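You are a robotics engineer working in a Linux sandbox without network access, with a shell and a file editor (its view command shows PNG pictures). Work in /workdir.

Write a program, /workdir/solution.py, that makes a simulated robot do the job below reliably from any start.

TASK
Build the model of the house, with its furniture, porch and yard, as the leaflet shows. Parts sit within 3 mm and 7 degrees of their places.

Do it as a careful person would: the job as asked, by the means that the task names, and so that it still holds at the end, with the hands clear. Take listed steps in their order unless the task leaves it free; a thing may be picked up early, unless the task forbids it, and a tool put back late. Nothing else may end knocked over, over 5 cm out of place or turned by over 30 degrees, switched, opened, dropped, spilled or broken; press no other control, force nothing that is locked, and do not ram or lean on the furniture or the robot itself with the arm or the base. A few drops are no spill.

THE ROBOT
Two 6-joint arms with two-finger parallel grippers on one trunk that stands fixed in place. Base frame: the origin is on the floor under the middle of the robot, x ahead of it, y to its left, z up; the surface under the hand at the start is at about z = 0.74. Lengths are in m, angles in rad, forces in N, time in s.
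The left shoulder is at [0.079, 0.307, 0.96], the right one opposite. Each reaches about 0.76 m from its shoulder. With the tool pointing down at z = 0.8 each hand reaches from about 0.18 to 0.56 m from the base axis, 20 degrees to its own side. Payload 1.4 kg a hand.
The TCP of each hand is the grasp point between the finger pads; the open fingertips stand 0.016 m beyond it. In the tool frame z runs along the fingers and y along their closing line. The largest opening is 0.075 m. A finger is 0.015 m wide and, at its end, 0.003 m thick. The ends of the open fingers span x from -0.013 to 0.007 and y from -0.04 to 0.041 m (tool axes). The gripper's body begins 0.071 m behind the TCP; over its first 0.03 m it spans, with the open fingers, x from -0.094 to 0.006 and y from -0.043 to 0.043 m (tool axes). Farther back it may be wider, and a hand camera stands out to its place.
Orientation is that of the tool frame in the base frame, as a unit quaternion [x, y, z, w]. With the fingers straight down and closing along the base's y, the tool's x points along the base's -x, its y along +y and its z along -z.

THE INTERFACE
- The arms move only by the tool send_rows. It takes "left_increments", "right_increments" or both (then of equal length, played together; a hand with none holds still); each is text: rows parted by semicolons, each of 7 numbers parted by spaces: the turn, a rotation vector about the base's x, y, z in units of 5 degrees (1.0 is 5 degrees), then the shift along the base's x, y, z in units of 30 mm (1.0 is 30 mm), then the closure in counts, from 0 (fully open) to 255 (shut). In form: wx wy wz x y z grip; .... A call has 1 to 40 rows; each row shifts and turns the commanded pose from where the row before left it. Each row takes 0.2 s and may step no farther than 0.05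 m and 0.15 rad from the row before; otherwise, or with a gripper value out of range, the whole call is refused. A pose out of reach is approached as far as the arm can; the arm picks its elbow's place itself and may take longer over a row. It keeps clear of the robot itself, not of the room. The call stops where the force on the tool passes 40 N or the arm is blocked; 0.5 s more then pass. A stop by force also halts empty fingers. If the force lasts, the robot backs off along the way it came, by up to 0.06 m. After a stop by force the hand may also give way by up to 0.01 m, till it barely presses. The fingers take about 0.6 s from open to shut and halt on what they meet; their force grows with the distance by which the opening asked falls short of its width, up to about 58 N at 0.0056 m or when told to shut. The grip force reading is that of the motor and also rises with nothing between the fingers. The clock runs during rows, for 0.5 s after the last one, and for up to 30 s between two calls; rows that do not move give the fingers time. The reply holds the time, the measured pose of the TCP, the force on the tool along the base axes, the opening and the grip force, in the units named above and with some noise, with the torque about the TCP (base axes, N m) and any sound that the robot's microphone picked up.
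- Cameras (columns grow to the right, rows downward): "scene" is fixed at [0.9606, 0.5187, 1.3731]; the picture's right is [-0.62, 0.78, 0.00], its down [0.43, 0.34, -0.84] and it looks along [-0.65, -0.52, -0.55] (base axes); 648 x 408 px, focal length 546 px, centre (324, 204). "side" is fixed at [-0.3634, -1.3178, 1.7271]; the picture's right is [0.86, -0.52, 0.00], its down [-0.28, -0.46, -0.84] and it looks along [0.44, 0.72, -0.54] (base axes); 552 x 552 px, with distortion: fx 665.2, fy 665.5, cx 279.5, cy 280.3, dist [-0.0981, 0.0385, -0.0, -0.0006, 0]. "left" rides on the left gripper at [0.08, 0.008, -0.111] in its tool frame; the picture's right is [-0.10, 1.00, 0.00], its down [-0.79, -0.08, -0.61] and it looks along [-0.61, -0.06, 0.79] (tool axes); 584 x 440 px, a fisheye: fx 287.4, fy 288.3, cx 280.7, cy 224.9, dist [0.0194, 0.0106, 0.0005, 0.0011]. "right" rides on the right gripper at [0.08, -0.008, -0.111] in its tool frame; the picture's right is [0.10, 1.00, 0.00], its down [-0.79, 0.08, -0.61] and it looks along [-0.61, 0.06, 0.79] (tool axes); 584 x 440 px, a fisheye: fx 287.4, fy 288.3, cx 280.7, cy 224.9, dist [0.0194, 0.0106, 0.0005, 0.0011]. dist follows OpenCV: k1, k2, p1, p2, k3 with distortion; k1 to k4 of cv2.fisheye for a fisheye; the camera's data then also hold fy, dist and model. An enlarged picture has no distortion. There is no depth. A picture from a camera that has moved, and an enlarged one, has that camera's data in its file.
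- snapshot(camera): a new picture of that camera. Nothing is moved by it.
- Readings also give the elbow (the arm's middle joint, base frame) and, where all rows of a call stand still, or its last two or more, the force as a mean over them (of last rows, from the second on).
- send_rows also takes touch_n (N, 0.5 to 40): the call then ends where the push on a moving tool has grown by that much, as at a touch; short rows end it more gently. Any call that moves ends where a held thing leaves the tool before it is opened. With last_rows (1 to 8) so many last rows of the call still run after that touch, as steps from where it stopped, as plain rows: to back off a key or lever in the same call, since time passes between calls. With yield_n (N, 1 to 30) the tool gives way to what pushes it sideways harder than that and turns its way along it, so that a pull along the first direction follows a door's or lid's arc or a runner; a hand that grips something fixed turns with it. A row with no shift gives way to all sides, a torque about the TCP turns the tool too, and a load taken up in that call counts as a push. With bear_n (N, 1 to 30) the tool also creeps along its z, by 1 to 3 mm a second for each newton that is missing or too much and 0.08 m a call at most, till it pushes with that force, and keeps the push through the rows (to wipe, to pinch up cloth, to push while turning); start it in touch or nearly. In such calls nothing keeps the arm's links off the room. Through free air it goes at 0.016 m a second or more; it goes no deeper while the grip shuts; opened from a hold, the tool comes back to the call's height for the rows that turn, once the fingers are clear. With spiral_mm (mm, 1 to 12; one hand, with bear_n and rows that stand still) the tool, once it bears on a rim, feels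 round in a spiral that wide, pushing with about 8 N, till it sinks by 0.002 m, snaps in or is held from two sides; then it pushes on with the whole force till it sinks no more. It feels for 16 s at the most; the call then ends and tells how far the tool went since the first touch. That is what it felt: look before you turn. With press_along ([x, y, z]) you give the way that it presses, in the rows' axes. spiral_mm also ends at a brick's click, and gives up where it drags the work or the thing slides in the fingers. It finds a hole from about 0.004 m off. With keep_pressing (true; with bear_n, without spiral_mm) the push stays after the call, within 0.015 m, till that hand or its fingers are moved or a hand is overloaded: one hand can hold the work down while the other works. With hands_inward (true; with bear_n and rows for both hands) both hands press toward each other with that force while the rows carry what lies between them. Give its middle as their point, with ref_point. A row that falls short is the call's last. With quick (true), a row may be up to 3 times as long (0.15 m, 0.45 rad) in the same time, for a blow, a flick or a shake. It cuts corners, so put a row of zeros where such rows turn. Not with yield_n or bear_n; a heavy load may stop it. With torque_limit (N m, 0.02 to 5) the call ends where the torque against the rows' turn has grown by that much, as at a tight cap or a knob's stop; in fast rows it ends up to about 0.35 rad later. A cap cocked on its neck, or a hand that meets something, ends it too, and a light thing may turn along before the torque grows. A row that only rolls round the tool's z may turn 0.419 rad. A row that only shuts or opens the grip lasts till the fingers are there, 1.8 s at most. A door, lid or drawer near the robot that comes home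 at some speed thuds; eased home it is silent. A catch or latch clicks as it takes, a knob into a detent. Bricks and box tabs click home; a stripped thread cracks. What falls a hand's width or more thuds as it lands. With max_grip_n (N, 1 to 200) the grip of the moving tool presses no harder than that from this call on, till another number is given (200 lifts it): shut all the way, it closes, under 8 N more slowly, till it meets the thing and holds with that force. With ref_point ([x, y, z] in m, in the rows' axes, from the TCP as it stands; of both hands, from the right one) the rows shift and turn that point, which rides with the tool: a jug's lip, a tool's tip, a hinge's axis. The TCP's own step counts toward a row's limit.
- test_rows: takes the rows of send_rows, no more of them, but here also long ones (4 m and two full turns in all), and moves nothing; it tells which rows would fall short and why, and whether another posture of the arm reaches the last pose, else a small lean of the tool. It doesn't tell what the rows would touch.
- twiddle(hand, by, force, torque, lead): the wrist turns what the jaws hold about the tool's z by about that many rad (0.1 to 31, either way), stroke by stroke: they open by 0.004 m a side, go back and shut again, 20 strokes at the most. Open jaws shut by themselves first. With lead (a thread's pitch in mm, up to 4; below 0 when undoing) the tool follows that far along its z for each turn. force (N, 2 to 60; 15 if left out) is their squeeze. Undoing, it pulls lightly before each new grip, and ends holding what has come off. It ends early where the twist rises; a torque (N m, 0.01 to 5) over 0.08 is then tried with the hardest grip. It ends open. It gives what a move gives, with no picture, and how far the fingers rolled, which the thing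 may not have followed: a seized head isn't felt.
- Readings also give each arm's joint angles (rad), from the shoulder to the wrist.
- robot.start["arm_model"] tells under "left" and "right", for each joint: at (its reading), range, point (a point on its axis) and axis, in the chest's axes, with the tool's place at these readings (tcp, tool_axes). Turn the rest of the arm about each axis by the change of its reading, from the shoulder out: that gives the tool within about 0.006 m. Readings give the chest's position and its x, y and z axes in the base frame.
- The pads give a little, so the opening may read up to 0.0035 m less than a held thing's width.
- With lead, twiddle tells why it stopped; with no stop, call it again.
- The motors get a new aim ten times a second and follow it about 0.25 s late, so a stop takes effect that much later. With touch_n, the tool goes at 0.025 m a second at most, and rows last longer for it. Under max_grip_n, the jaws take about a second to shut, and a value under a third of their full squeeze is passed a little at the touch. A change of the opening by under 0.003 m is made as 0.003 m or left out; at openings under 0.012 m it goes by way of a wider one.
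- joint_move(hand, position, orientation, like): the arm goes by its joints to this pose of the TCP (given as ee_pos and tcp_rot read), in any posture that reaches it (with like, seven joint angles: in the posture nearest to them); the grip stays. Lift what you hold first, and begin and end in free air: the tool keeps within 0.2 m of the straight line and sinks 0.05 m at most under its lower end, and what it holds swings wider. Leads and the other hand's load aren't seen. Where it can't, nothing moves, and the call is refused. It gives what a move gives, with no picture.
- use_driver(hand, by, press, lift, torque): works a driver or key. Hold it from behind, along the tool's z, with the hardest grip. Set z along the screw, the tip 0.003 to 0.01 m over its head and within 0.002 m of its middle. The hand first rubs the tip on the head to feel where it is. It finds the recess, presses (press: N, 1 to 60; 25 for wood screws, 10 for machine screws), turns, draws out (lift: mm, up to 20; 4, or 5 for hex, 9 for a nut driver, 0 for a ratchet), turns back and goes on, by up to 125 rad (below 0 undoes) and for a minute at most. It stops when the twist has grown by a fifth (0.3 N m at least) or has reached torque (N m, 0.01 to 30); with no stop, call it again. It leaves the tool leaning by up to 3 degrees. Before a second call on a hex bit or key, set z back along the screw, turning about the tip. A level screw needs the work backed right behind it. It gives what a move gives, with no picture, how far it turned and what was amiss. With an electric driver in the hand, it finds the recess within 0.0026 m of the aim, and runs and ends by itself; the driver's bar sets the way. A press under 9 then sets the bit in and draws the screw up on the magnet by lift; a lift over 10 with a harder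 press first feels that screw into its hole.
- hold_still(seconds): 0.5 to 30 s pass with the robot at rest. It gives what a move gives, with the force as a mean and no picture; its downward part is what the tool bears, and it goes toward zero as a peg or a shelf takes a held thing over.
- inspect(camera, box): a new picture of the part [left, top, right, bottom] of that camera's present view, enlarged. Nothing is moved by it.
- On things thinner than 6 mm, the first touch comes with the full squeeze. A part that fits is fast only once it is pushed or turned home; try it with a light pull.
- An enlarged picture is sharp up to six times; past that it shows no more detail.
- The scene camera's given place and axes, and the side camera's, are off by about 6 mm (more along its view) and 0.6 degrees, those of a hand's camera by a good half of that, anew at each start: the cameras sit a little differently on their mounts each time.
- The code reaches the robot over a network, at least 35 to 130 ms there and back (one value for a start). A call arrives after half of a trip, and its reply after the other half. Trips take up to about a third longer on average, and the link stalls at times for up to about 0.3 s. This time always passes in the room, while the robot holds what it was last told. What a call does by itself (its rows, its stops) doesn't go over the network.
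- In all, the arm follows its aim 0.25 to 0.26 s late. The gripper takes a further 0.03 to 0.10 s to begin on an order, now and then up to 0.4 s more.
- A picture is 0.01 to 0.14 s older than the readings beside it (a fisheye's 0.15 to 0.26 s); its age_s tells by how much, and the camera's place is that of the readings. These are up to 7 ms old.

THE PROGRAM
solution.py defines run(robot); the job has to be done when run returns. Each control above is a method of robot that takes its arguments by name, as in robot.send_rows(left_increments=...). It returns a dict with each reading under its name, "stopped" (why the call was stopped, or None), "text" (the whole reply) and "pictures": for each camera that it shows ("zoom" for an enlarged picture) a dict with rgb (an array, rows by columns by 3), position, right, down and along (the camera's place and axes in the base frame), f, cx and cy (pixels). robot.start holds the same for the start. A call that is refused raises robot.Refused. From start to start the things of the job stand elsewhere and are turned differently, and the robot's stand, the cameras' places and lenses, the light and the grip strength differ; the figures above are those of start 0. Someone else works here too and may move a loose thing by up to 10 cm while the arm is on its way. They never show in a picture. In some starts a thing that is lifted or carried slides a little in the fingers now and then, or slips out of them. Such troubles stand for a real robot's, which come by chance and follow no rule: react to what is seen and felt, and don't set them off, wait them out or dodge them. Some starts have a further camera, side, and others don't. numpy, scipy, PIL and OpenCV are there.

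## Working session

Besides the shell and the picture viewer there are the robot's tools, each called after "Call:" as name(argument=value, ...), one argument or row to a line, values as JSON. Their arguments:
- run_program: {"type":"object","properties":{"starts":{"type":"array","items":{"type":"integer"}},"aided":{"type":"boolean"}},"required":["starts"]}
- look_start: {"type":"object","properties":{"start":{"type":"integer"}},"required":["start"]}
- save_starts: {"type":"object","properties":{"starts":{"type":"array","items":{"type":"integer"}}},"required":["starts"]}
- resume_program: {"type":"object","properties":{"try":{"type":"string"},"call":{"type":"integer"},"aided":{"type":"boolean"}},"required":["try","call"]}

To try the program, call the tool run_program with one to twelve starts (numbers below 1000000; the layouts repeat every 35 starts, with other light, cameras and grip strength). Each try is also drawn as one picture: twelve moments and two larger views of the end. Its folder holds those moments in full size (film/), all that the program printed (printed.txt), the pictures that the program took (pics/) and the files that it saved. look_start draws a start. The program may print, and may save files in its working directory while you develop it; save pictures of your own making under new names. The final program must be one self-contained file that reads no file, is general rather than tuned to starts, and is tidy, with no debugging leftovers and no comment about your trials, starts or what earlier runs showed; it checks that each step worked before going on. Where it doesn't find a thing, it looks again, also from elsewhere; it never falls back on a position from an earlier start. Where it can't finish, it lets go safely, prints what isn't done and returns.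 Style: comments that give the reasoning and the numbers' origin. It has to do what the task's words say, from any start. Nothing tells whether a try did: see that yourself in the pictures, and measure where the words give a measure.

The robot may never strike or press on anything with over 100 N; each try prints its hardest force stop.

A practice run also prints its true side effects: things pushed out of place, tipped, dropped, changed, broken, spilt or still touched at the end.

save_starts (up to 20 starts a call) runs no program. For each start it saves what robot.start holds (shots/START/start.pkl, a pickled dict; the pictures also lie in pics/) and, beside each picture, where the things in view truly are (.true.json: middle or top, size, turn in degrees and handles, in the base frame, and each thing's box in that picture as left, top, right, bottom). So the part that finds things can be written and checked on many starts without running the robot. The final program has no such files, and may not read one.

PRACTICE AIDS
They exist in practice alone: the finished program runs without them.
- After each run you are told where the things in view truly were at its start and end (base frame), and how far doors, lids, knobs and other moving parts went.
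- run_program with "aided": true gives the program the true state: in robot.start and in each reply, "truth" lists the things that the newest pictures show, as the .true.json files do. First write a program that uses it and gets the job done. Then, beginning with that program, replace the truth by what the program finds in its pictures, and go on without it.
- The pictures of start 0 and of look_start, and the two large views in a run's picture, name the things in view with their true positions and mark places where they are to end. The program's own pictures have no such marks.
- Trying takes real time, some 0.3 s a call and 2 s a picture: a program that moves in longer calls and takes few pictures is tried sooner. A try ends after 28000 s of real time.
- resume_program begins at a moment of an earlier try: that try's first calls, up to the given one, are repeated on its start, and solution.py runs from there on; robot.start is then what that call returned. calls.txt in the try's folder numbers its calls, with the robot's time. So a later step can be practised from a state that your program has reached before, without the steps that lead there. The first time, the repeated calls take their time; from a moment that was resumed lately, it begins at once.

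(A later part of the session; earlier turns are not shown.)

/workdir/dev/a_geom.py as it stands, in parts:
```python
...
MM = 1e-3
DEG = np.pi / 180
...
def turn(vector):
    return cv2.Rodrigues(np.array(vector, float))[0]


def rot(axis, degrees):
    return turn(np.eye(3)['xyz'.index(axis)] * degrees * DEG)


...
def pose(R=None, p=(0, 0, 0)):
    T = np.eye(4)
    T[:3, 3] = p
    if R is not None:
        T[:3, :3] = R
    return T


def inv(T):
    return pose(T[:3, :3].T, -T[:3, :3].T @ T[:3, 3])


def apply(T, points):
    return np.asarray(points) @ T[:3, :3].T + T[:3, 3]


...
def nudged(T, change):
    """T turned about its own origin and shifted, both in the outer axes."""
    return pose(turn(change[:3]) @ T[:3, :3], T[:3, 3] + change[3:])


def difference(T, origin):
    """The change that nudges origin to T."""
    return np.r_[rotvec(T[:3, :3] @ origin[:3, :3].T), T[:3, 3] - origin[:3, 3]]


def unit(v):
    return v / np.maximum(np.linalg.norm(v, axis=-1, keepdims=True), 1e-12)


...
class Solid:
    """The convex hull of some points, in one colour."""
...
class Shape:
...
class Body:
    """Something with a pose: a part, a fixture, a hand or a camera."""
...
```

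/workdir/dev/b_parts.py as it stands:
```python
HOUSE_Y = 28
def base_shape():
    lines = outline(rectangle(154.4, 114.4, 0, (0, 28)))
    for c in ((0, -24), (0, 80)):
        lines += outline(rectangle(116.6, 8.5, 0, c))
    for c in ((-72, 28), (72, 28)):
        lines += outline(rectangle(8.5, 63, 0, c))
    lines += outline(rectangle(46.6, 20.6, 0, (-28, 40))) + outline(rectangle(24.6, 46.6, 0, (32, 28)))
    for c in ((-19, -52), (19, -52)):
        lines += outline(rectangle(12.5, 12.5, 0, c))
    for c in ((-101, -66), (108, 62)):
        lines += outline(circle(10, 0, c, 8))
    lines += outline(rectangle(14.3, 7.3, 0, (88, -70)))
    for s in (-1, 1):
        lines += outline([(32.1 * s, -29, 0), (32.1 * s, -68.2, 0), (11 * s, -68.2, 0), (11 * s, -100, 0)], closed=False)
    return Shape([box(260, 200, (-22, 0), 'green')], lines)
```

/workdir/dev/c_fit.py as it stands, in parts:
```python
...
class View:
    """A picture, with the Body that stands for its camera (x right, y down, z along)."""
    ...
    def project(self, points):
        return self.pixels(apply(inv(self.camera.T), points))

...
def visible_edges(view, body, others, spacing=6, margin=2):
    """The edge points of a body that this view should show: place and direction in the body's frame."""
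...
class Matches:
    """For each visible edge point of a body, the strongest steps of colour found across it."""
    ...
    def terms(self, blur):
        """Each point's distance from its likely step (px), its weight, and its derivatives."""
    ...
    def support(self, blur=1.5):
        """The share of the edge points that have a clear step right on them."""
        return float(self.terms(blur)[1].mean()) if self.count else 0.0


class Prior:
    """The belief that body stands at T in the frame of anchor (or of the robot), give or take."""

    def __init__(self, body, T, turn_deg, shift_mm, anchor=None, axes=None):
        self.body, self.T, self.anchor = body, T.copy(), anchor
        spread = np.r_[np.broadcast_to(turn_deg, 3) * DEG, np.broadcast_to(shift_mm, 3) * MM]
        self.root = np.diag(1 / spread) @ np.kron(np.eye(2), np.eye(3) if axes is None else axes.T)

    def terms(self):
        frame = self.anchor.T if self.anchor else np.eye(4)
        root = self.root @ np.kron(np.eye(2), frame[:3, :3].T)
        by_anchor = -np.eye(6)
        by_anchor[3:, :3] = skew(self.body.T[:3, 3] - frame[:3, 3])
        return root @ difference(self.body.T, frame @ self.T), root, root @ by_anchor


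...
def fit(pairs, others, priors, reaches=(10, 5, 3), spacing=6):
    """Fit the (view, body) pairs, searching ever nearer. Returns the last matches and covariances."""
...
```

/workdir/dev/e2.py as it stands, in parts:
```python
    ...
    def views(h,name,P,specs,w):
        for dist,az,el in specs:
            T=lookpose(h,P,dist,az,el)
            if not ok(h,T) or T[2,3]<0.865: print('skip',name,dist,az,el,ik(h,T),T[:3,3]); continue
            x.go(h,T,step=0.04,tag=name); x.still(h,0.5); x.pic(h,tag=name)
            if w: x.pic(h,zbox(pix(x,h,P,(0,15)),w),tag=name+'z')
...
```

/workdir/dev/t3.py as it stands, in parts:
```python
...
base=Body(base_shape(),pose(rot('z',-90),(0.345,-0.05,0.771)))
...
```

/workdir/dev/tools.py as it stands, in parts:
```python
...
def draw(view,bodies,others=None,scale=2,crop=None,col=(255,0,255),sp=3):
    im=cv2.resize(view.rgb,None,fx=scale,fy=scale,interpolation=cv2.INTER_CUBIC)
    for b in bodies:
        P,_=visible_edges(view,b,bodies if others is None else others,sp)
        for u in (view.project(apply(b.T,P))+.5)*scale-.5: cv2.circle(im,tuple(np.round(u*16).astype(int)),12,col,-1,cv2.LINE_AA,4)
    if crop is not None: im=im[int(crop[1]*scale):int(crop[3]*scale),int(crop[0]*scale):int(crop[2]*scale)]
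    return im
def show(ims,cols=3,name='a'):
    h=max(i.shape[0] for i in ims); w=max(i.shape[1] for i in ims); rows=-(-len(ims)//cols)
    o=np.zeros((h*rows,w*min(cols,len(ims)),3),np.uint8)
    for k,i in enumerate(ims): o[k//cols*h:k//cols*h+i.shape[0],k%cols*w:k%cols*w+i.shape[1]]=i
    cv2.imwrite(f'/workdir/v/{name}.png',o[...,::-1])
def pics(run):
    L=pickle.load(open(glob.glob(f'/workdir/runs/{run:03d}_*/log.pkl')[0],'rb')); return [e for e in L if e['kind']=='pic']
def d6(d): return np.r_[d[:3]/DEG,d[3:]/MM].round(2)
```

```bash
cd /workdir/dev
python3 - <<'EOF'
s=open('c_fit.py').read()
s=s.replace('''    def __init__(self, body, T, turn_deg, shift_mm, anchor=None, axes=None):
        self.body, self.T, self.anchor = body, T.copy(), anchor
        spread = np.r_[np.broadcast_to(turn_deg, 3) * DEG, np.broadcast_to(shift_mm, 3) * MM]
        self.root = np.diag(1 / spread) @ np.kron(np.eye(2), np.eye(3) if axes is None else axes.T)
''','''    def __init__(self, body, T, covariance, anchor=None):
        self.body, self.T, self.anchor = body, T.copy(), anchor
        self.root = np.linalg.inv(np.linalg.cholesky(covariance))
''')
s=s.replace('''class Prior:''','''def spread(turn_deg, shift_mm):
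    """The covariance of a pose from its standard deviations, one for all axes or three."""
    return np.diag(np.r_[np.broadcast_to(turn_deg, 3) * DEG, np.broadcast_to(shift_mm, 3) * MM] ** 2)


class Prior:''')
open('c_fit.py','w').write(s)
EOF
cat > d_arm.py <<'EOF'

# ----------------------------------------------------------------------------------------------
# The arms. Link lengths are those of robot.start["arm_model"]; the locked third joint is left out.
# ----------------------------------------------------------------------------------------------

SIDES = {'left': 1, 'right': -1}
DOWN = np.diag([-1.0, 1.0, -1.0])       # the tool pointing straight down
WRIST = np.array([-0.044, 0, -0.1663])  # where the last two axes meet, in the tool's frame
# The joints' ranges less 0.08 rad, since the controller cuts rows short 0.04 rad before the ends.
# The elbow also keeps 0.3 rad from straight (0.24), where the arm gets weak and unsteady.
LOWEST = np.array([-1.4, -1.45, 0.55, -1.45, 0.3, -1.98])
HIGHEST = np.array([1.9, 1.98, 2.85, 1.45, 2.84, 1.98])


def link_frames(side, q, stretch=(0, 0, 0)):
    """The frames of the six joints and of the tool."""
    steps = (((0, 0, -side * q[0]), (0.06, 0.3 * side, 0.96)),
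             ((0, q[1], 0), (0.02, stretch[0], 0)),
             ((0, q[2] - np.pi / 2, 0), (0, 0, 0.264 + stretch[1])),
             ((0, q[3] - np.pi / 2, 0), (0.245 + stretch[2], 0, 0.06)),
             ((side * (q[4] - np.pi / 2), 0, 0), (0, 0, -0.074)),
             ((0, 0, side * q[5]), (0, 0, 0)))
    frames = [pose(turn(steps[0][0]), steps[0][1])]
    for rotation, shift in steps[1:]:
        frames.append(frames[-1] @ pose(turn(rotation), shift))
    return frames + [frames[-1] @ pose(DOWN, -DOWN @ WRIST)]


def joints_for(side, T):
    """Joint angles for a tool pose. Out of reach, the elbow's angle comes out below its range."""
    x, y, z = apply(T, WRIST) - (0.06, 0.3 * side, 0.96)
    azimuth = np.arctan2(y, x)
    M = turn((0, 0, -azimuth)) @ T[:3, :3] @ DOWN
    pitch, swing, roll = np.arctan2(M[0, 2], M[2, 2]), -np.arcsin(np.clip(M[1, 2], -1, 1)), np.arctan2(M[1, 0], M[1, 1])
    r, z = np.hypot(x, y) - 0.02 + 0.074 * np.sin(pitch), z + 0.074 * np.cos(pitch)
    upper, fore = 0.264, np.hypot(0.245, 0.06)
    bend = np.arccos(np.clip((r * r + z * z - upper ** 2 - fore ** 2) / (2 * upper * fore), -1, 1))
    shoulder = np.arctan2(r, z) - np.arctan2(fore * np.sin(bend), upper + fore * np.cos(bend))
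    elbow = bend + np.arctan2(0.06, 0.245)
    return np.array([-side * azimuth, shoulder, elbow, pitch + np.pi - shoulder - elbow,
                     side * swing + np.pi / 2, side * roll])


def slack(q):
    """How far (rad) the nearest joint is from the end of its range; negative beyond it."""
    return min((q - LOWEST).min(), (HIGHEST - q).min())


def camera_pose(picture):
    u, _, v = np.linalg.svd(np.c_[picture['right'], picture['down'], picture['along']])
    return pose(u @ v, picture['position'])


class Calibration:
    """Where a hand's camera truly is for given joint readings: a Kalman filter fed by the pictures.

    The unknowns: the stand of the arm, the joints' zeros, their sag under the arm's weight, their
    play, three link lengths, the camera's mount, and a drift that is forgotten as the joints move.
    """
    STAND, ZERO, SAG, PLAY, LINKS, MOUNT, DRIFT = (slice(a, b) for a, b in itertools.pairwise((0, 6, 12, 18, 24, 27, 33, 39)))
    WANDER = 0.08 * DEG
    NOISE = spread(0.03, 0.12)

    def __init__(self, side, mount):
        self.side, self.mount = side, mount
        self.state = np.zeros(39)
        self.covariance = np.diag(np.r_[
            np.r_[1.2, 1.2, 2] * DEG, np.r_[25, 25, 8] * MM, np.full(6, 2.0) * DEG,
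            np.r_[0, 0.1, 0.15, 0.8, 0.8, 0] * DEG, np.full(6, 0.08) * DEG, np.full(3, 1.5) * MM,
            np.full(3, 0.5) * DEG, np.full(3, 3.5) * MM, np.full(6, self.WANDER)] ** 2)
        self.q, self.play = None, np.zeros(6)

    def follow(self, q):
        """Take note of a new reading."""
        if self.q is not None:
            self.play = np.clip(self.play + (q - self.q) / (0.12 * DEG), -1, 1)
            keep = np.ones(39)
            keep[self.DRIFT] = np.exp(-np.abs(q - self.q) / 0.05 - np.linalg.norm(q - self.q) / 0.5 - 0.02)
            self.state *= keep
            self.covariance = self.covariance * np.outer(keep, keep) + np.diag((1 - keep ** 2) * self.WANDER ** 2)
        self.q = q

    def weights(self, q):
        """The torque (N m) of the links' weight at each joint, with guessed masses: only its course matters."""
        frames = link_frames(self.side, q)
        masses = ((1.0, (0, 0, 0.13)), (1.0, (0.12, 0, 0.05)), (0.45, (0, 0, -0.05)), (0.4, (0, 0, -0.02)), (0.7, (0, 0, -0.08)))
        loads = [(mass, apply(frame, at)) for (mass, at), frame in zip(masses, frames[1:6])]
        torques = np.zeros(6)
        for j in range(1, 5):
            axis = frames[j][:3, 1] if j < 4 else frames[j][:3, 0] * self.side
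            arm = sum(mass * (at - frames[j][:3, 3]) for mass, at in loads[j - 1:])
            torques[j] = 9.81 * (arm[0] * axis[1] - arm[1] * axis[0])
        return torques

    def camera(self, q, state=None, torques=None):
        s = self.state if state is None else state
        torques = self.weights(q) if torques is None else torques
        true = q + s[self.ZERO] + s[self.SAG] * torques + s[self.PLAY] * self.play + s[self.DRIFT]
        shoulder = pose(None, (0.06, 0.3 * self.side, 0.96))
        tool = nudged(shoulder, s[self.STAND]) @ inv(shoulder) @ link_frames(self.side, true, s[self.LINKS])[-1]
        return tool @ self.mount @ nudged(np.eye(4), s[self.MOUNT])

    def predict(self):
        """The camera's pose now, its covariance, and its derivatives by the unknowns."""
        torques = self.weights(self.q)
        T = self.camera(self.q, None, torques)
        J = np.array([difference(self.camera(self.q, self.state + d, torques), T) for d in np.eye(39) * 1e-5]).T / 1e-5
        return T, J @ self.covariance @ J.T + self.NOISE, J

    def learn(self, seen, covariance):
        """Take over the pose and covariance that a fit made of the prediction."""
        T, expected, J = self.predict()
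        gain = self.covariance @ J.T @ np.linalg.inv(expected)
        self.state += gain @ difference(seen, T)
        self.covariance -= gain @ (expected - covariance) @ gain.T
        self.covariance = (self.covariance + self.covariance.T) / 2

EOF
cat > x_exp.py <<'EOF'
import pickle
class X:
    """experiment helper with calibration against the base"""
    def __init__(s,robot,base):
        s.r=robot; s.base=base; s.log=[]; s.g={h:0 for h in SIDES}; s.cal={}; s.cmd={}; s.read={}
        for h in SIDES:
            T=pose(Rotation.from_quat(robot.start[h+'_tcp_rot']).as_matrix(),robot.start[h+'_ee_pos'])
            s.cmd[h]=T; s.cal[h]=Calibration(SIDES[h],inv(T)@camera_pose(robot.start['pictures'][h]))
        s.note(robot.start)
    def note(s,r,h=None,tag=''):
        s.last={k:v for k,v in r.items() if k!='pictures'}
        for k in SIDES:
            s.read[k]=pose(Rotation.from_quat(r[k+'_tcp_rot']).as_matrix(),r[k+'_ee_pos']); s.cal[k].follow(joints_for(SIDES[k],s.read[k]))
        if h:
            d=difference(s.read[h],s.cmd[h]); s.log.append(dict(kind='move',h=h,cmd=s.cmd[h].copy(),tag=tag,r=s.last))
            if tag: print(tag,h,'t',r['t'],'err',(d[3:]/MM).round(1),(d[:3]/DEG).round(1),'F',r[h+'_ft_force'],'op',r[h+'_opening'],r[h+'_grip_force'],r['stopped'],[l for l in r['text'].split('\n') if 'reach' in l or 'sound' in l or 'hear' in l])
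            if r['stopped'] or np.linalg.norm(d[3:])>8*MM or np.linalg.norm(d[:3])>3*DEG: s.cmd[h]=s.read[h].copy(); print('resync',h)
    def tool(s,h,q=None): c=s.cal[h]; return c.camera(c.q if q is None else q)@inv(getattr(c,'true_mount',c.mount))
    def reading(s,h,T):
        R=T.copy()
        for _ in range(4): R=R@inv(s.tool(h,joints_for(SIDES[h],R)))@T
        return R
    def go(s,h,T,g=None,line=False,tag='',step=0.035,**k):
        if g is not None: s.g[h]=g
        sd=SIDES[h]; R=s.reading(h,T); q0,q1=joints_for(sd,s.cmd[h]),joints_for(sd,R)
        if slack(q1)<-0.03: print('UNREACHABLE',tag,q1); return None
        d=difference(R,s.cmd[h]); n=int(max(1,np.ceil(np.linalg.norm(d[3:])/step),np.ceil(np.abs(q1-q0).sum()/0.13)))
        P=[nudged(s.cmd[h],d*(i+1)/n) if line else link_frames(sd,q0+(q1-q0)*(i+1)/n)[-1] for i in range(n)]
        while P:
            rows=[]
            for Q in P[:38]:
                d=difference(Q,s.cmd[h]); s.cmd[h]=Q; rows.append(' '.join('%.5f'%v for v in [*(d[:3]/DEG/5),*(d[3:]/.03)])+' %d'%s.g[h])
            P=P[38:]
            if not P and not k: rows+=['0 0 0 0 0 0 %d'%s.g[h]]*3
            r=s.r.send_rows(**{h+'_increments':';'.join(rows)},**k); s.note(r,h,tag)
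        return r
    def pic(s,c,at=None,size=None,tag='',learn=True):
        cam=Body(None,np.eye(4))
        if c in SIDES: T,C,_=s.cal[c].predict(); cam.T=T
        else: cam.T=camera_pose(s.r.start['pictures'][c])
        box=None
        if at is not None:
            v=View(s.r.start['pictures'][c],cam); u=v.project(np.array(at)); w=max(size/np.linalg.norm(np.array(at)-cam.T[:3,3])*v.f[0],v.size[0]/6.5)
            lo=np.clip(u-w/2,0,v.size-w); box=[int(a) for a in (*lo,*(lo+w))]
        r=s.r.snapshot(camera=c) if box is None else s.r.inspect(camera=c,box=box)
        p=list(r['pictures'].values())[0]; sup=None
        if box is None and learn and c in SIDES:
            v=View(p,cam); sd=np.sqrt(np.diag(C))[:3].max()/DEG
            m,cv=fit([(v,s.base)],[],[Prior(cam,T,C)],(30,20,10,5,3) if sd>0.5 else (10,5,3)); sup=(m[0].count,round(m[0].support(),2))
            print('  pic',c,tag,sup,(difference(cam.T,T)/np.r_[[DEG]*3,[MM]*3]).round(2))
            if m[0].count>80 and m[0].support()>.55: s.cal[c].learn(cam.T,cv[cam])
        s.log.append(dict(kind='pic',cam=c,box=box,p=p,tag=tag,r=s.last,truth=r.get('truth'),T={h:s.cal[h].predict()[:2] for h in SIDES},mount={h:s.cal[h].mount for h in SIDES})); return p
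    def look(s,h,P,dist,az,el,tag='',roll=0):
        R=rot('z',az)@rot('y',-(90-el-18))@DOWN
        d=rot('z',az)@np.array([np.cos(el*DEG),0,-np.sin(el*DEG)]); R=turn(d*roll*DEG)@R
        return s.go(h,pose(R,np.array(P)-d*dist-R@s.cal[h].mount[:3,3]),tag=tag)
    def calibrate(s):
        c=s.base.T[:3,3]
        for h,specs in (('right',[(0.28,20,70),(0.25,80,60),(0.25,-10,70),(0.25,40,40),(0.3,60,45)]),('left',[(0.28,-45,60),(0.25,-85,60),(0.25,-10,55),(0.25,-50,40),(0.34,-70,40)])):
            for sp in specs:
                if s.look(h,c,*sp): s.pic(h,tag='cal')
            s.go(h,down((0.28,0.33*SIDES[h],0.96),0,10))
    def save(s): pickle.dump(s.log,open('log.pkl','wb'))
def down(p,yaw=0,pitch=0,roll=0): return pose(rot('z',yaw)@rot('y',-pitch)@rot('x',roll)@DOWN,p)
EOF
cat > e3.py <<'EOF'
def run(robot):
    x=X(robot,Body(base_shape(),pose(rot('z',-90),(0.345,-0.05,0.771))))
    x.calibrate()
    # left gripper seen from the side by the right camera
    first=True
    for yaw,g in [(0,0),(-90,0),(-90,128),(-90,255),(-135,0),(45,0)]:
        P=np.array((0.34,0.08,0.92))
        x.go('left',down(P,yaw),g=g,tag='pose'); x.pic('left',tag='own')
        x.pic('left',apply(x.tool('left'),(0,0,-0.0)),0.13,tag='ownz')
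        if first: x.look('right',P+(0,0,0.02),0.30,88,8,tag='look'); first=False
        x.pic('right',tag='grip'); x.pic('right',P+(0,0,0.03),0.14,tag='gripz')
        if g==0: x.pic('right',P+(0,0,0.11),0.30,tag='gripw')
    x.go('left',down((0.28,0.33,0.96),0,10),g=0)
    for g in (255,128,0):
        x.go('right',down((0.36,-0.05,0.9),30),g=g); x.pic('right',tag='own'); x.pic('right',apply(x.tool('right'),(0,0,0)),0.13,tag='ownz')
    x.save()
EOF
cat a_geom.py b_parts.py c_fit.py d_arm.py x_exp.py e3.py > ../solution.py
```

```text
(no output)
```

Call:
run_program(
  starts=[1],
)

```text
start 1: the program ran to its end; ended at 105 s after 67 calls; force stops 0; side effects: none; picture: runs/008_start1/film.png
truly, at the start (base frame, m): model lawn base middle [0.345, -0.05, 0.76], turned -90.0 degrees; brick doorway wall middle [0.245, 0.2, 0.788], turned -90.0 degrees; long brick wall middle [0.335, 0.2, 0.788], turned -90.0 degrees; short brick wall middle [0.44, 0.135, 0.788], turned 0.0 degrees; short brick wall middle [0.44, 0.225, 0.788], turned 0.0 degrees; long blue wall middle [0.2, 0.2, 0.788], turned -90.0 degrees; long blue wall middle [0.29, 0.2, 0.788], turned -90.0 degrees; short blue wall middle [0.44, 0.18, 0.788], turned 0.0 degrees; short blue wall middle [0.44, 0.27, 0.788], turned 0.0 degrees; tiny dining table middle [0.239, 0.363, 0.764], turned -140.0 degrees; tiny sofa middle [0.326, 0.317, 0.764], turned -44.0 degrees; tiny bed middle [0.409, 0.365, 0.764], turned 16.0 degrees; porch column middle [0.47, -0.44, 0.785], turned -90.0 degrees; porch column middle [0.26, -0.44, 0.785], turned -90.0 degrees; porch roof middle [0.511, 0.358, 0.761], turned -127.0 degrees; model tree middle [0.369, -0.461, 0.782], turned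 -140.0 degrees
truly, at the end (base frame, m): model lawn base middle [0.345, -0.05, 0.76], turned -90.0 degrees; brick doorway wall middle [0.245, 0.2, 0.788], turned -90.0 degrees; long brick wall middle [0.335, 0.2, 0.788], turned -90.0 degrees; short brick wall middle [0.44, 0.135, 0.788], turned 0.0 degrees; short brick wall middle [0.44, 0.225, 0.788], turned 0.0 degrees; long blue wall middle [0.2, 0.2, 0.788], turned -90.0 degrees; long blue wall middle [0.29, 0.2, 0.788], turned -90.0 degrees; short blue wall middle [0.44, 0.18, 0.788], turned 0.0 degrees; short blue wall middle [0.44, 0.27, 0.788], turned 0.0 degrees; tiny dining table middle [0.239, 0.363, 0.764], turned -140.0 degrees; tiny sofa middle [0.326, 0.317, 0.764], turned -44.0 degrees; tiny bed middle [0.409, 0.365, 0.764], turned 16.0 degrees; porch column middle [0.47, -0.44, 0.785], turned -90.0 degrees; porch column middle [0.26, -0.44, 0.785], turned -90.0 degrees; porch roof middle [0.511, 0.358, 0.761], turned -127.0 degrees; model tree middle [0.369, -0.461, 0.782], turned -140.0 degrees
  pic right cal (379, 0.83) [-2.06  3.27 -0.06  9.72 -4.47  1.  ]
  pic right cal (683, 0.81) [-0.37  0.07  0.21 -0.91  1.94  0.14]
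  pic right cal (714, 0.82) [0.07 0.08 0.31 0.78 0.13 0.24]
  pic right cal (758, 0.84) [-0.1   0.25  0.49  2.94 -0.28 -1.1 ]
  pic right cal (422, 0.85) [ 0.09 -0.12  0.08 -0.51 -0.14  0.94]
  pic left cal (377, 0.84) [3.34 3.23 1.66 4.34 9.38 0.29]
  pic left cal (683, 0.83) [ 0.24  0.11 -0.13 -1.65  0.18  0.58]
  pic left cal (753, 0.84) [ 0.07  0.38  0.04  2.15  0.29 -1.11]
  pic left cal (784, 0.84) [-0.13  0.08 -0.26  0.83 -0.66 -0.95]
  pic left cal (410, 0.85) [-0.37  0.01  0.04 -0.09  0.62  0.97]
pose left t 61.0 err [-2.1  2.1  0.4] [-0.3 -0.  -0. ] F [-1.3, 1.9, -0.4] op 0.075 0.0 None []
  pic left own (415, 0.84) [ 0.14 -0.14  0.    0.99 -0.64  0.51]
look right t 67.0 err [ 0.4 -1.9  1.2] [-0.1  0.1 -0.6] F [-0.3, -0.4, 0.5] op 0.075 0.2 None []
  pic right grip (0, 0.0) [0. 0. 0. 0. 0. 0.]
pose left t 71.1 err [ 0.3  0.7 -1.4] [0.2 0.1 0.3] F [1.6, -1.3, 0.0] op 0.075 0.0 None []
  pic left own (418, 0.78) [ 0.    0.02  0.1   0.33 -0.18 -0.16]
  pic right grip (0, 0.0) [0. 0. 0. 0. 0. 0.]
pose left t 72.9 err [ 0.5  0.7 -1. ] [0.3 0.2 0.1] F [0.9, -0.1, 0.2] op 0.037 0.0 None []
  pic left own (418, 0.66) [-0.03 -0.02  0.02 -0.03  0.05 -0.05]
  pic right grip (0, 0.0) [0. 0. 0. 0. 0. 0.]
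pose left t 75.3 err [ 0.5  1.2 -1.3] [0.2 0.3 0.3] F [0.7, -1.1, -0.6] op 0.0 43.8 None []
  pic left own (418, 0.66) [-0.04 -0.02 -0.    0.08  0.02 -0.03]
  pic right grip (0, 0.0) [0. 0. 0. 0. 0. 0.]
pose left t 78.8 err [ 0.9  1.8 -0.9] [0.5 0.3 0.6] F [1.0, 0.0, -0.4] op 0.075 0.0 None []
  pic left own (416, 0.77) [-0.14  0.09  0.07  0.32  0.13  0.16]
  pic right grip (0, 0.0) [0. 0. 0. 0. 0. 0.]
pose left t 85.6 err [-0.7  0.1  0.5] [ 0.  -0.  -0.2] F [-2.2, 0.7, -0.7] op 0.075 0.0 None []
  pic left own (291, 0.85) [-0.04 -0.17 -0.12 -0.25 -0.22  0.26]
  pic right grip (0, 0.0) [0. 0. 0. 0. 0. 0.]
  pic right own (683, 0.82) [ 0.04 -0.05 -0.02  0.35  0.   -0.09]
  pic right own (685, 0.82) [-0.02  0.02  0.01 -0.07 -0.12 -0.17]
  pic right own (685, 0.83) [0.02 0.03 0.02 0.06 0.06 0.02]
```

```bash
cd /workdir/dev
cat >> tools.py <<'EOF'
def ortho(view,T,ur,vr,S=6,grid=10,gain=1.0):
    """picture of the plane z=0 of frame T; u = x right, v = y up; mm"""
    u=np.arange(ur[0],ur[1],1/S); v=np.arange(vr[1],vr[0],-1/S); U,V=np.meshgrid(u,v)
    px=view.project(apply(T,np.stack([U,V,0*U],-1)*MM)).astype(np.float32)
    im=cv2.remap(view.rgb,px,None,cv2.INTER_CUBIC); im=(255*(im/255.)**(1/gain)).astype(np.uint8); o=im.copy()
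    for a in range(-300,300,grid):
        if ur[0]<=a<ur[1]: x=int(round((a-ur[0])*S)); cv2.line(o,(x,0),(x,o.shape[0]),(0,255,255),1); cv2.putText(im,str(a),(x+2,12),0,.4,(255,255,0),1); cv2.putText(o,str(a),(x+2,12),0,.4,(255,255,0),1)
        if vr[0]<a<=vr[1]: y=int(round((vr[1]-a)*S)); cv2.line(o,(0,y),(o.shape[1],y),(0,255,255),1); cv2.putText(im,str(a),(2,y-2),0,.4,(255,255,0),1); cv2.putText(o,str(a),(2,y-2),0,.4,(255,255,0),1)
    return cv2.addWeighted(im,.7,o,.3,0)
def vw(e):
    return View(e['p'],Body(None,e['T'][e['cam']][0].copy() if e['cam'] in e['T'] else camera_pose(e['p'])))
def frame(u,v,o=(0,0,0)): return pose(np.c_[u,v,np.cross(u,v)],np.array(o)*MM)
EOF
cat > h.py <<'EOF'
for f in ['a_geom','b_parts','c_fit','d_arm','tools']: exec(open('/workdir/dev/'+f+'.py').read())
EOF
cat > t6.py <<'EOF'
exec(open('h.py').read())
E=pics(8); Z=[e for e in E if e['tag']=='gripz']; W=[e for e in E if e['tag']=='gripw']
tool=lambda e:e['T']['left'][0]@inv(e['mount']['left'])
for e in Z: print(apply(inv(tool(e)),e['T']['right'][0][:3,3])/MM, e['p']['f'])
a=ortho(vw(Z[0]),tool(Z[0])@frame((1,0,0),(0,0,-1),(0,-37.5,0)),(-100,30),(-25,95),5,gain=1.5)
b=ortho(vw(Z[1]),tool(Z[1])@frame((0,1,0),(0,0,-1),(0,0,0)),(-65,65),(-25,95),5,gain=1.5)
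c=ortho(vw(W[0]),tool(W[0])@frame((1,0,0),(0,0,-1),(0,0,0)),(-140,120),(0,240),2.5,20,gain=1.5)
d=ortho(vw(W[1]),tool(W[1])@frame((0,1,0),(0,0,-1),(-44,0,0)),(-130,130),(0,240),2.5,20,gain=1.5)
show([a,b,c,d],2)
EOF
python3 t6.py
```

```text
[  11.4   -301.491  -59.851] 1095.7
[-299.435  -13.874  -65.687] 1095.7
[-299.618  -12.734  -65.092] 1095.7
[-299.826  -13.014  -65.093] 1095.7
[-224.183  200.731  -65.46 ] 1095.7
[ 215.823 -205.801  -61.801] 1095.7
```

View /workdir/v/a.png

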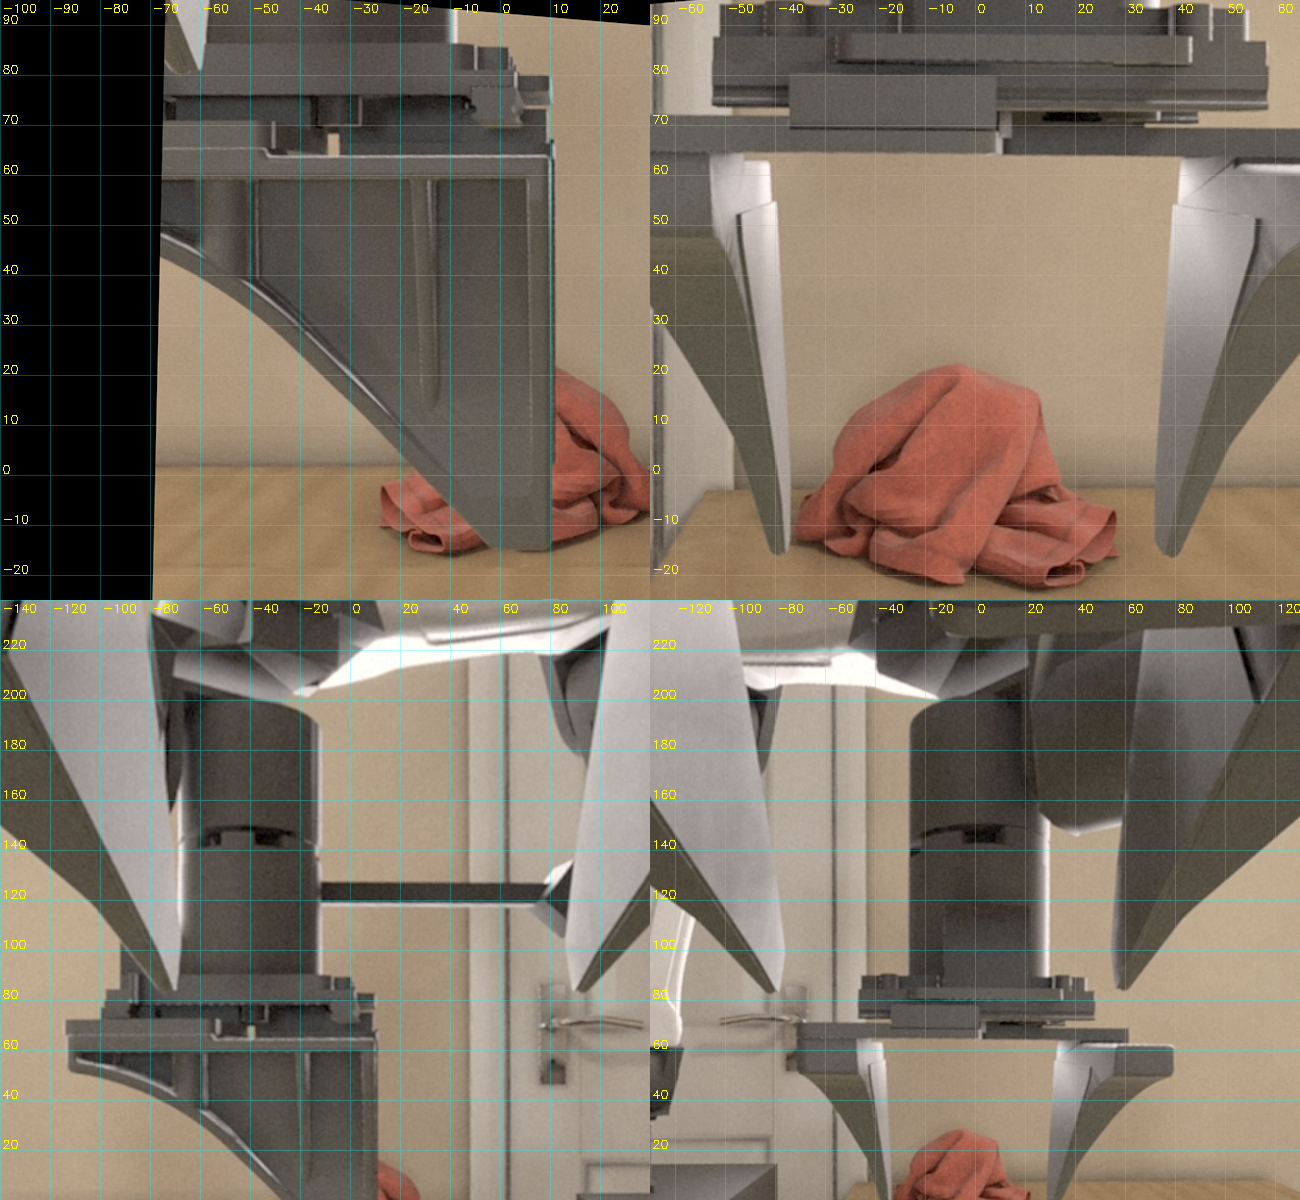

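```bash
cd /workdir/dev; cat >> tools.py <<'EOF'
def edge_shift(shape,P,A):
    a,b=shape.edges[:,0],shape.edges[:,1]; d=b-a; L2=(d*d).sum(1)
    t=np.clip(((P[:,None]-a)*d).sum(2)/L2,0,1); D=a+t[...,None]*d-P[:,None]
    c=np.linalg.norm(D,axis=2)+(np.abs(A@unit(d).T)<.98)*1.0
    k=c.argmin(1); D=D[np.arange(len(P)),k]; D[c.min(1)>.3*MM]=0; return D
def pfit(build,params,free,items,priors,others=(),reaches=(12,8,5,3,3),psd=2.0,select=None):
    """items: (view, body, key); build(params,key)->Shape; fits params (mm) with poses"""
    p0=dict(params); fb=list(dict.fromkeys(p.body for p in priors)); slot={b:slice(6*i,6*i+6) for i,b in enumerate(fb)}; n=6*len(fb); N=n+len(free)
    keys=set(k for _,_,k in items if k is not None)
    for reach in reaches:
        S={k:build(params,k) for k in keys}; SP={k:[build({**params,f:params[f]+.05},k) for f in free] for k in keys}
        M=[]
        for v,b,k in items:
            if k is not None: b.shape=S[k]
        for v,b,k in items:
            m=Matches(v,b,others(v,b) if callable(others) else others,reach,4)
            if m.count:
                if select is not None and k is not None: m.strength=m.strength*select(m.points)[:,None]
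                A=visible_edges(v,b,others(v,b) if callable(others) else others,4)[1]
                m.D=np.stack([edge_shift(s,m.points,A)/.05 for s in SP[k]],2) if k is not None and free else np.zeros((m.count,3,len(free))); M.append(m)
        for blur in np.geomspace(max(reach/2,1.5),max(reach/5,1),5):
            H=np.zeros((N,N)); g=np.zeros(N)
            for m in M:
                r,w,Jb,Jc=m.terms(blur); w=np.sqrt(w*min(1,150/m.count))/max(.5*blur,.5); J=np.zeros((m.count,N))
                if m.body in slot: J[:,slot[m.body]]+=Jb
                if m.view.camera in slot: J[:,slot[m.view.camera]]+=Jc
                J[:,n:]=np.einsum('ij,ijk->ik',Jb[:,3:]@m.body.T[:3,:3],m.D); J*=w[:,None]; H+=J.T@J; g+=J.T@(r*w)
            for p in priors:
                r,Jb,Ja=p.terms(); J=np.zeros((6,N)); J[:,slot[p.body]]+=Jb
                if p.anchor in slot: J[:,slot[p.anchor]]+=Ja
                H+=J.T@J; g+=J.T@r
            for i,f in enumerate(free): H[n+i,n+i]+=1/psd**2; g[n+i]+=(params[f]-p0[f])/psd**2
            st=-np.linalg.solve(H,g)
            for b in fb: b.T=nudged(b.T,st[slot[b]])
            for i,f in enumerate(free): params[f]+=st[n+i]
            for m in M: m.points=m.points+m.D@st[n:]
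    for v,b,k in items:
        if k is not None: b.shape=build(params,k)
    sd=np.sqrt(np.diag(np.linalg.inv(H)))[n:]
    print(' '.join('%s=%.2f(%.1f)'%(f,params[f],s) for f,s in zip(free,sd))); print('support',[round(m.support(),2) for m in M])
    return params
EOF
cat > t7.py <<'EOF'
exec(open('h.py').read())
HS=[-16,-14,-3,8,25,42,52,64]
P=dict(xf0=5,xf=6.7,xf2=7,i0=0,i1=2.8,tip=-16)
for i,(xb,tf,tb) in enumerate([(-3,2,2),(-6,3,3),(-14.5,5.5,5.5),(-24,9,9),(-41,15,14),(-61,22,20),(-90,26,25),(-92,27,26)]): P.update({f'xb{i}':xb,f'tf{i}':tf,f'tb{i}':tb})
def build(p,op):
    S=[]
    for s in (-1,1):
        def sec(i):
            h=p['tip'] if i==0 else HS[i]; t0=p['i0']+(p['i1']-p['i0'])*(h+16)/80; xf=p['xf0'] if i==0 else p['xf']+(p['xf2']-p['xf'])*(h+14)/78
            return [(x,s*(op/2+t),-h) for x,t in ((xf,t0),(xf,p[f'tf{i}']),(p[f'xb{i}'],p[f'tb{i}']),(p[f'xb{i}'],t0))]
        S+=[Solid(sec(i)+sec(i+1)) for i in range(len(HS)-1)]
    return Shape(S)
E=pics(8); items=[];pri=[];hands={}
ref={h:Body(None,E[-1]['mount'][h].copy()) for h in SIDES}   # camera in the tool frame
for h in SIDES: pri.append(Prior(ref[h],ref[h].T,spread(.35,3)))
ref['left'].T[0,3]-=3.6*MM
for e in E:
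    if e['tag']=='ownz':
        h=e['cam']; op=round(e['r'][h+'_opening']/MM,1); items.append((View(e['p'],ref[h]),Body(None,np.eye(4)),op))
    if e['tag']=='gripz':
        tool=e['T']['left'][0]@inv(ref['left'].T); cam=Body(None,inv(tool)@e['T']['right'][0]); op=round(e['r']['left_opening']/MM,1)
        pri.append(Prior(cam,inv(e['T']['left'][0])@e['T']['right'][0],spread(.2,1.5),ref['left'])); items.append((View(e['p'],cam),Body(None,np.eye(4)),op))
free=[k for k in P if k not in ('xf','tip') and not k.endswith('7')]
pfit(build,P,free,items,pri,reaches=(20,14,10,6,4,3),select=lambda p:p[:,2]>-0.055)
for h in SIDES: print(h,d6(difference(ref[h].T,E[-1]['mount'][h])))
show([draw(v,[b],scale=1) for v,b,k in [items[i] for i in (0,1,3,6,12,14)]])
EOF
python3 t7.py
```

```text
xf0=-1.72(0.3) xf2=7.14(0.1) i0=-1.12(0.0) i1=2.79(0.0) xb0=6.55(0.5) tf0=-0.81(0.3) tb0=3.63(0.6) xb1=-3.85(0.1) tf1=1.86(0.0) tb1=2.05(0.1) xb2=-14.92(0.1) tf2=3.95(0.0) tb2=3.86(0.0) xb3=-24.76(0.1) tf3=5.40(0.0) tb3=5.30(0.0) xb4=-39.60(0.1) tf4=11.48(0.0) tb4=11.58(0.0) xb5=-55.92(0.2) tf5=18.72(0.0) tb5=19.44(0.0) xb6=-86.67(0.3) tf6=22.48(0.0) tb6=22.29(0.1)
support [0.69, 0.6, 0.68, 0.64, 0.53, 0.63, 0.46, 0.59, 0.65, 0.48, 0.65, 0.5, 0.45, 0.56, 0.69]
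left [-0.27  0.32  0.13 -3.33 -2.82  2.73]
right [-0.21  0.46  0.03 -4.86  0.49  4.15]
```

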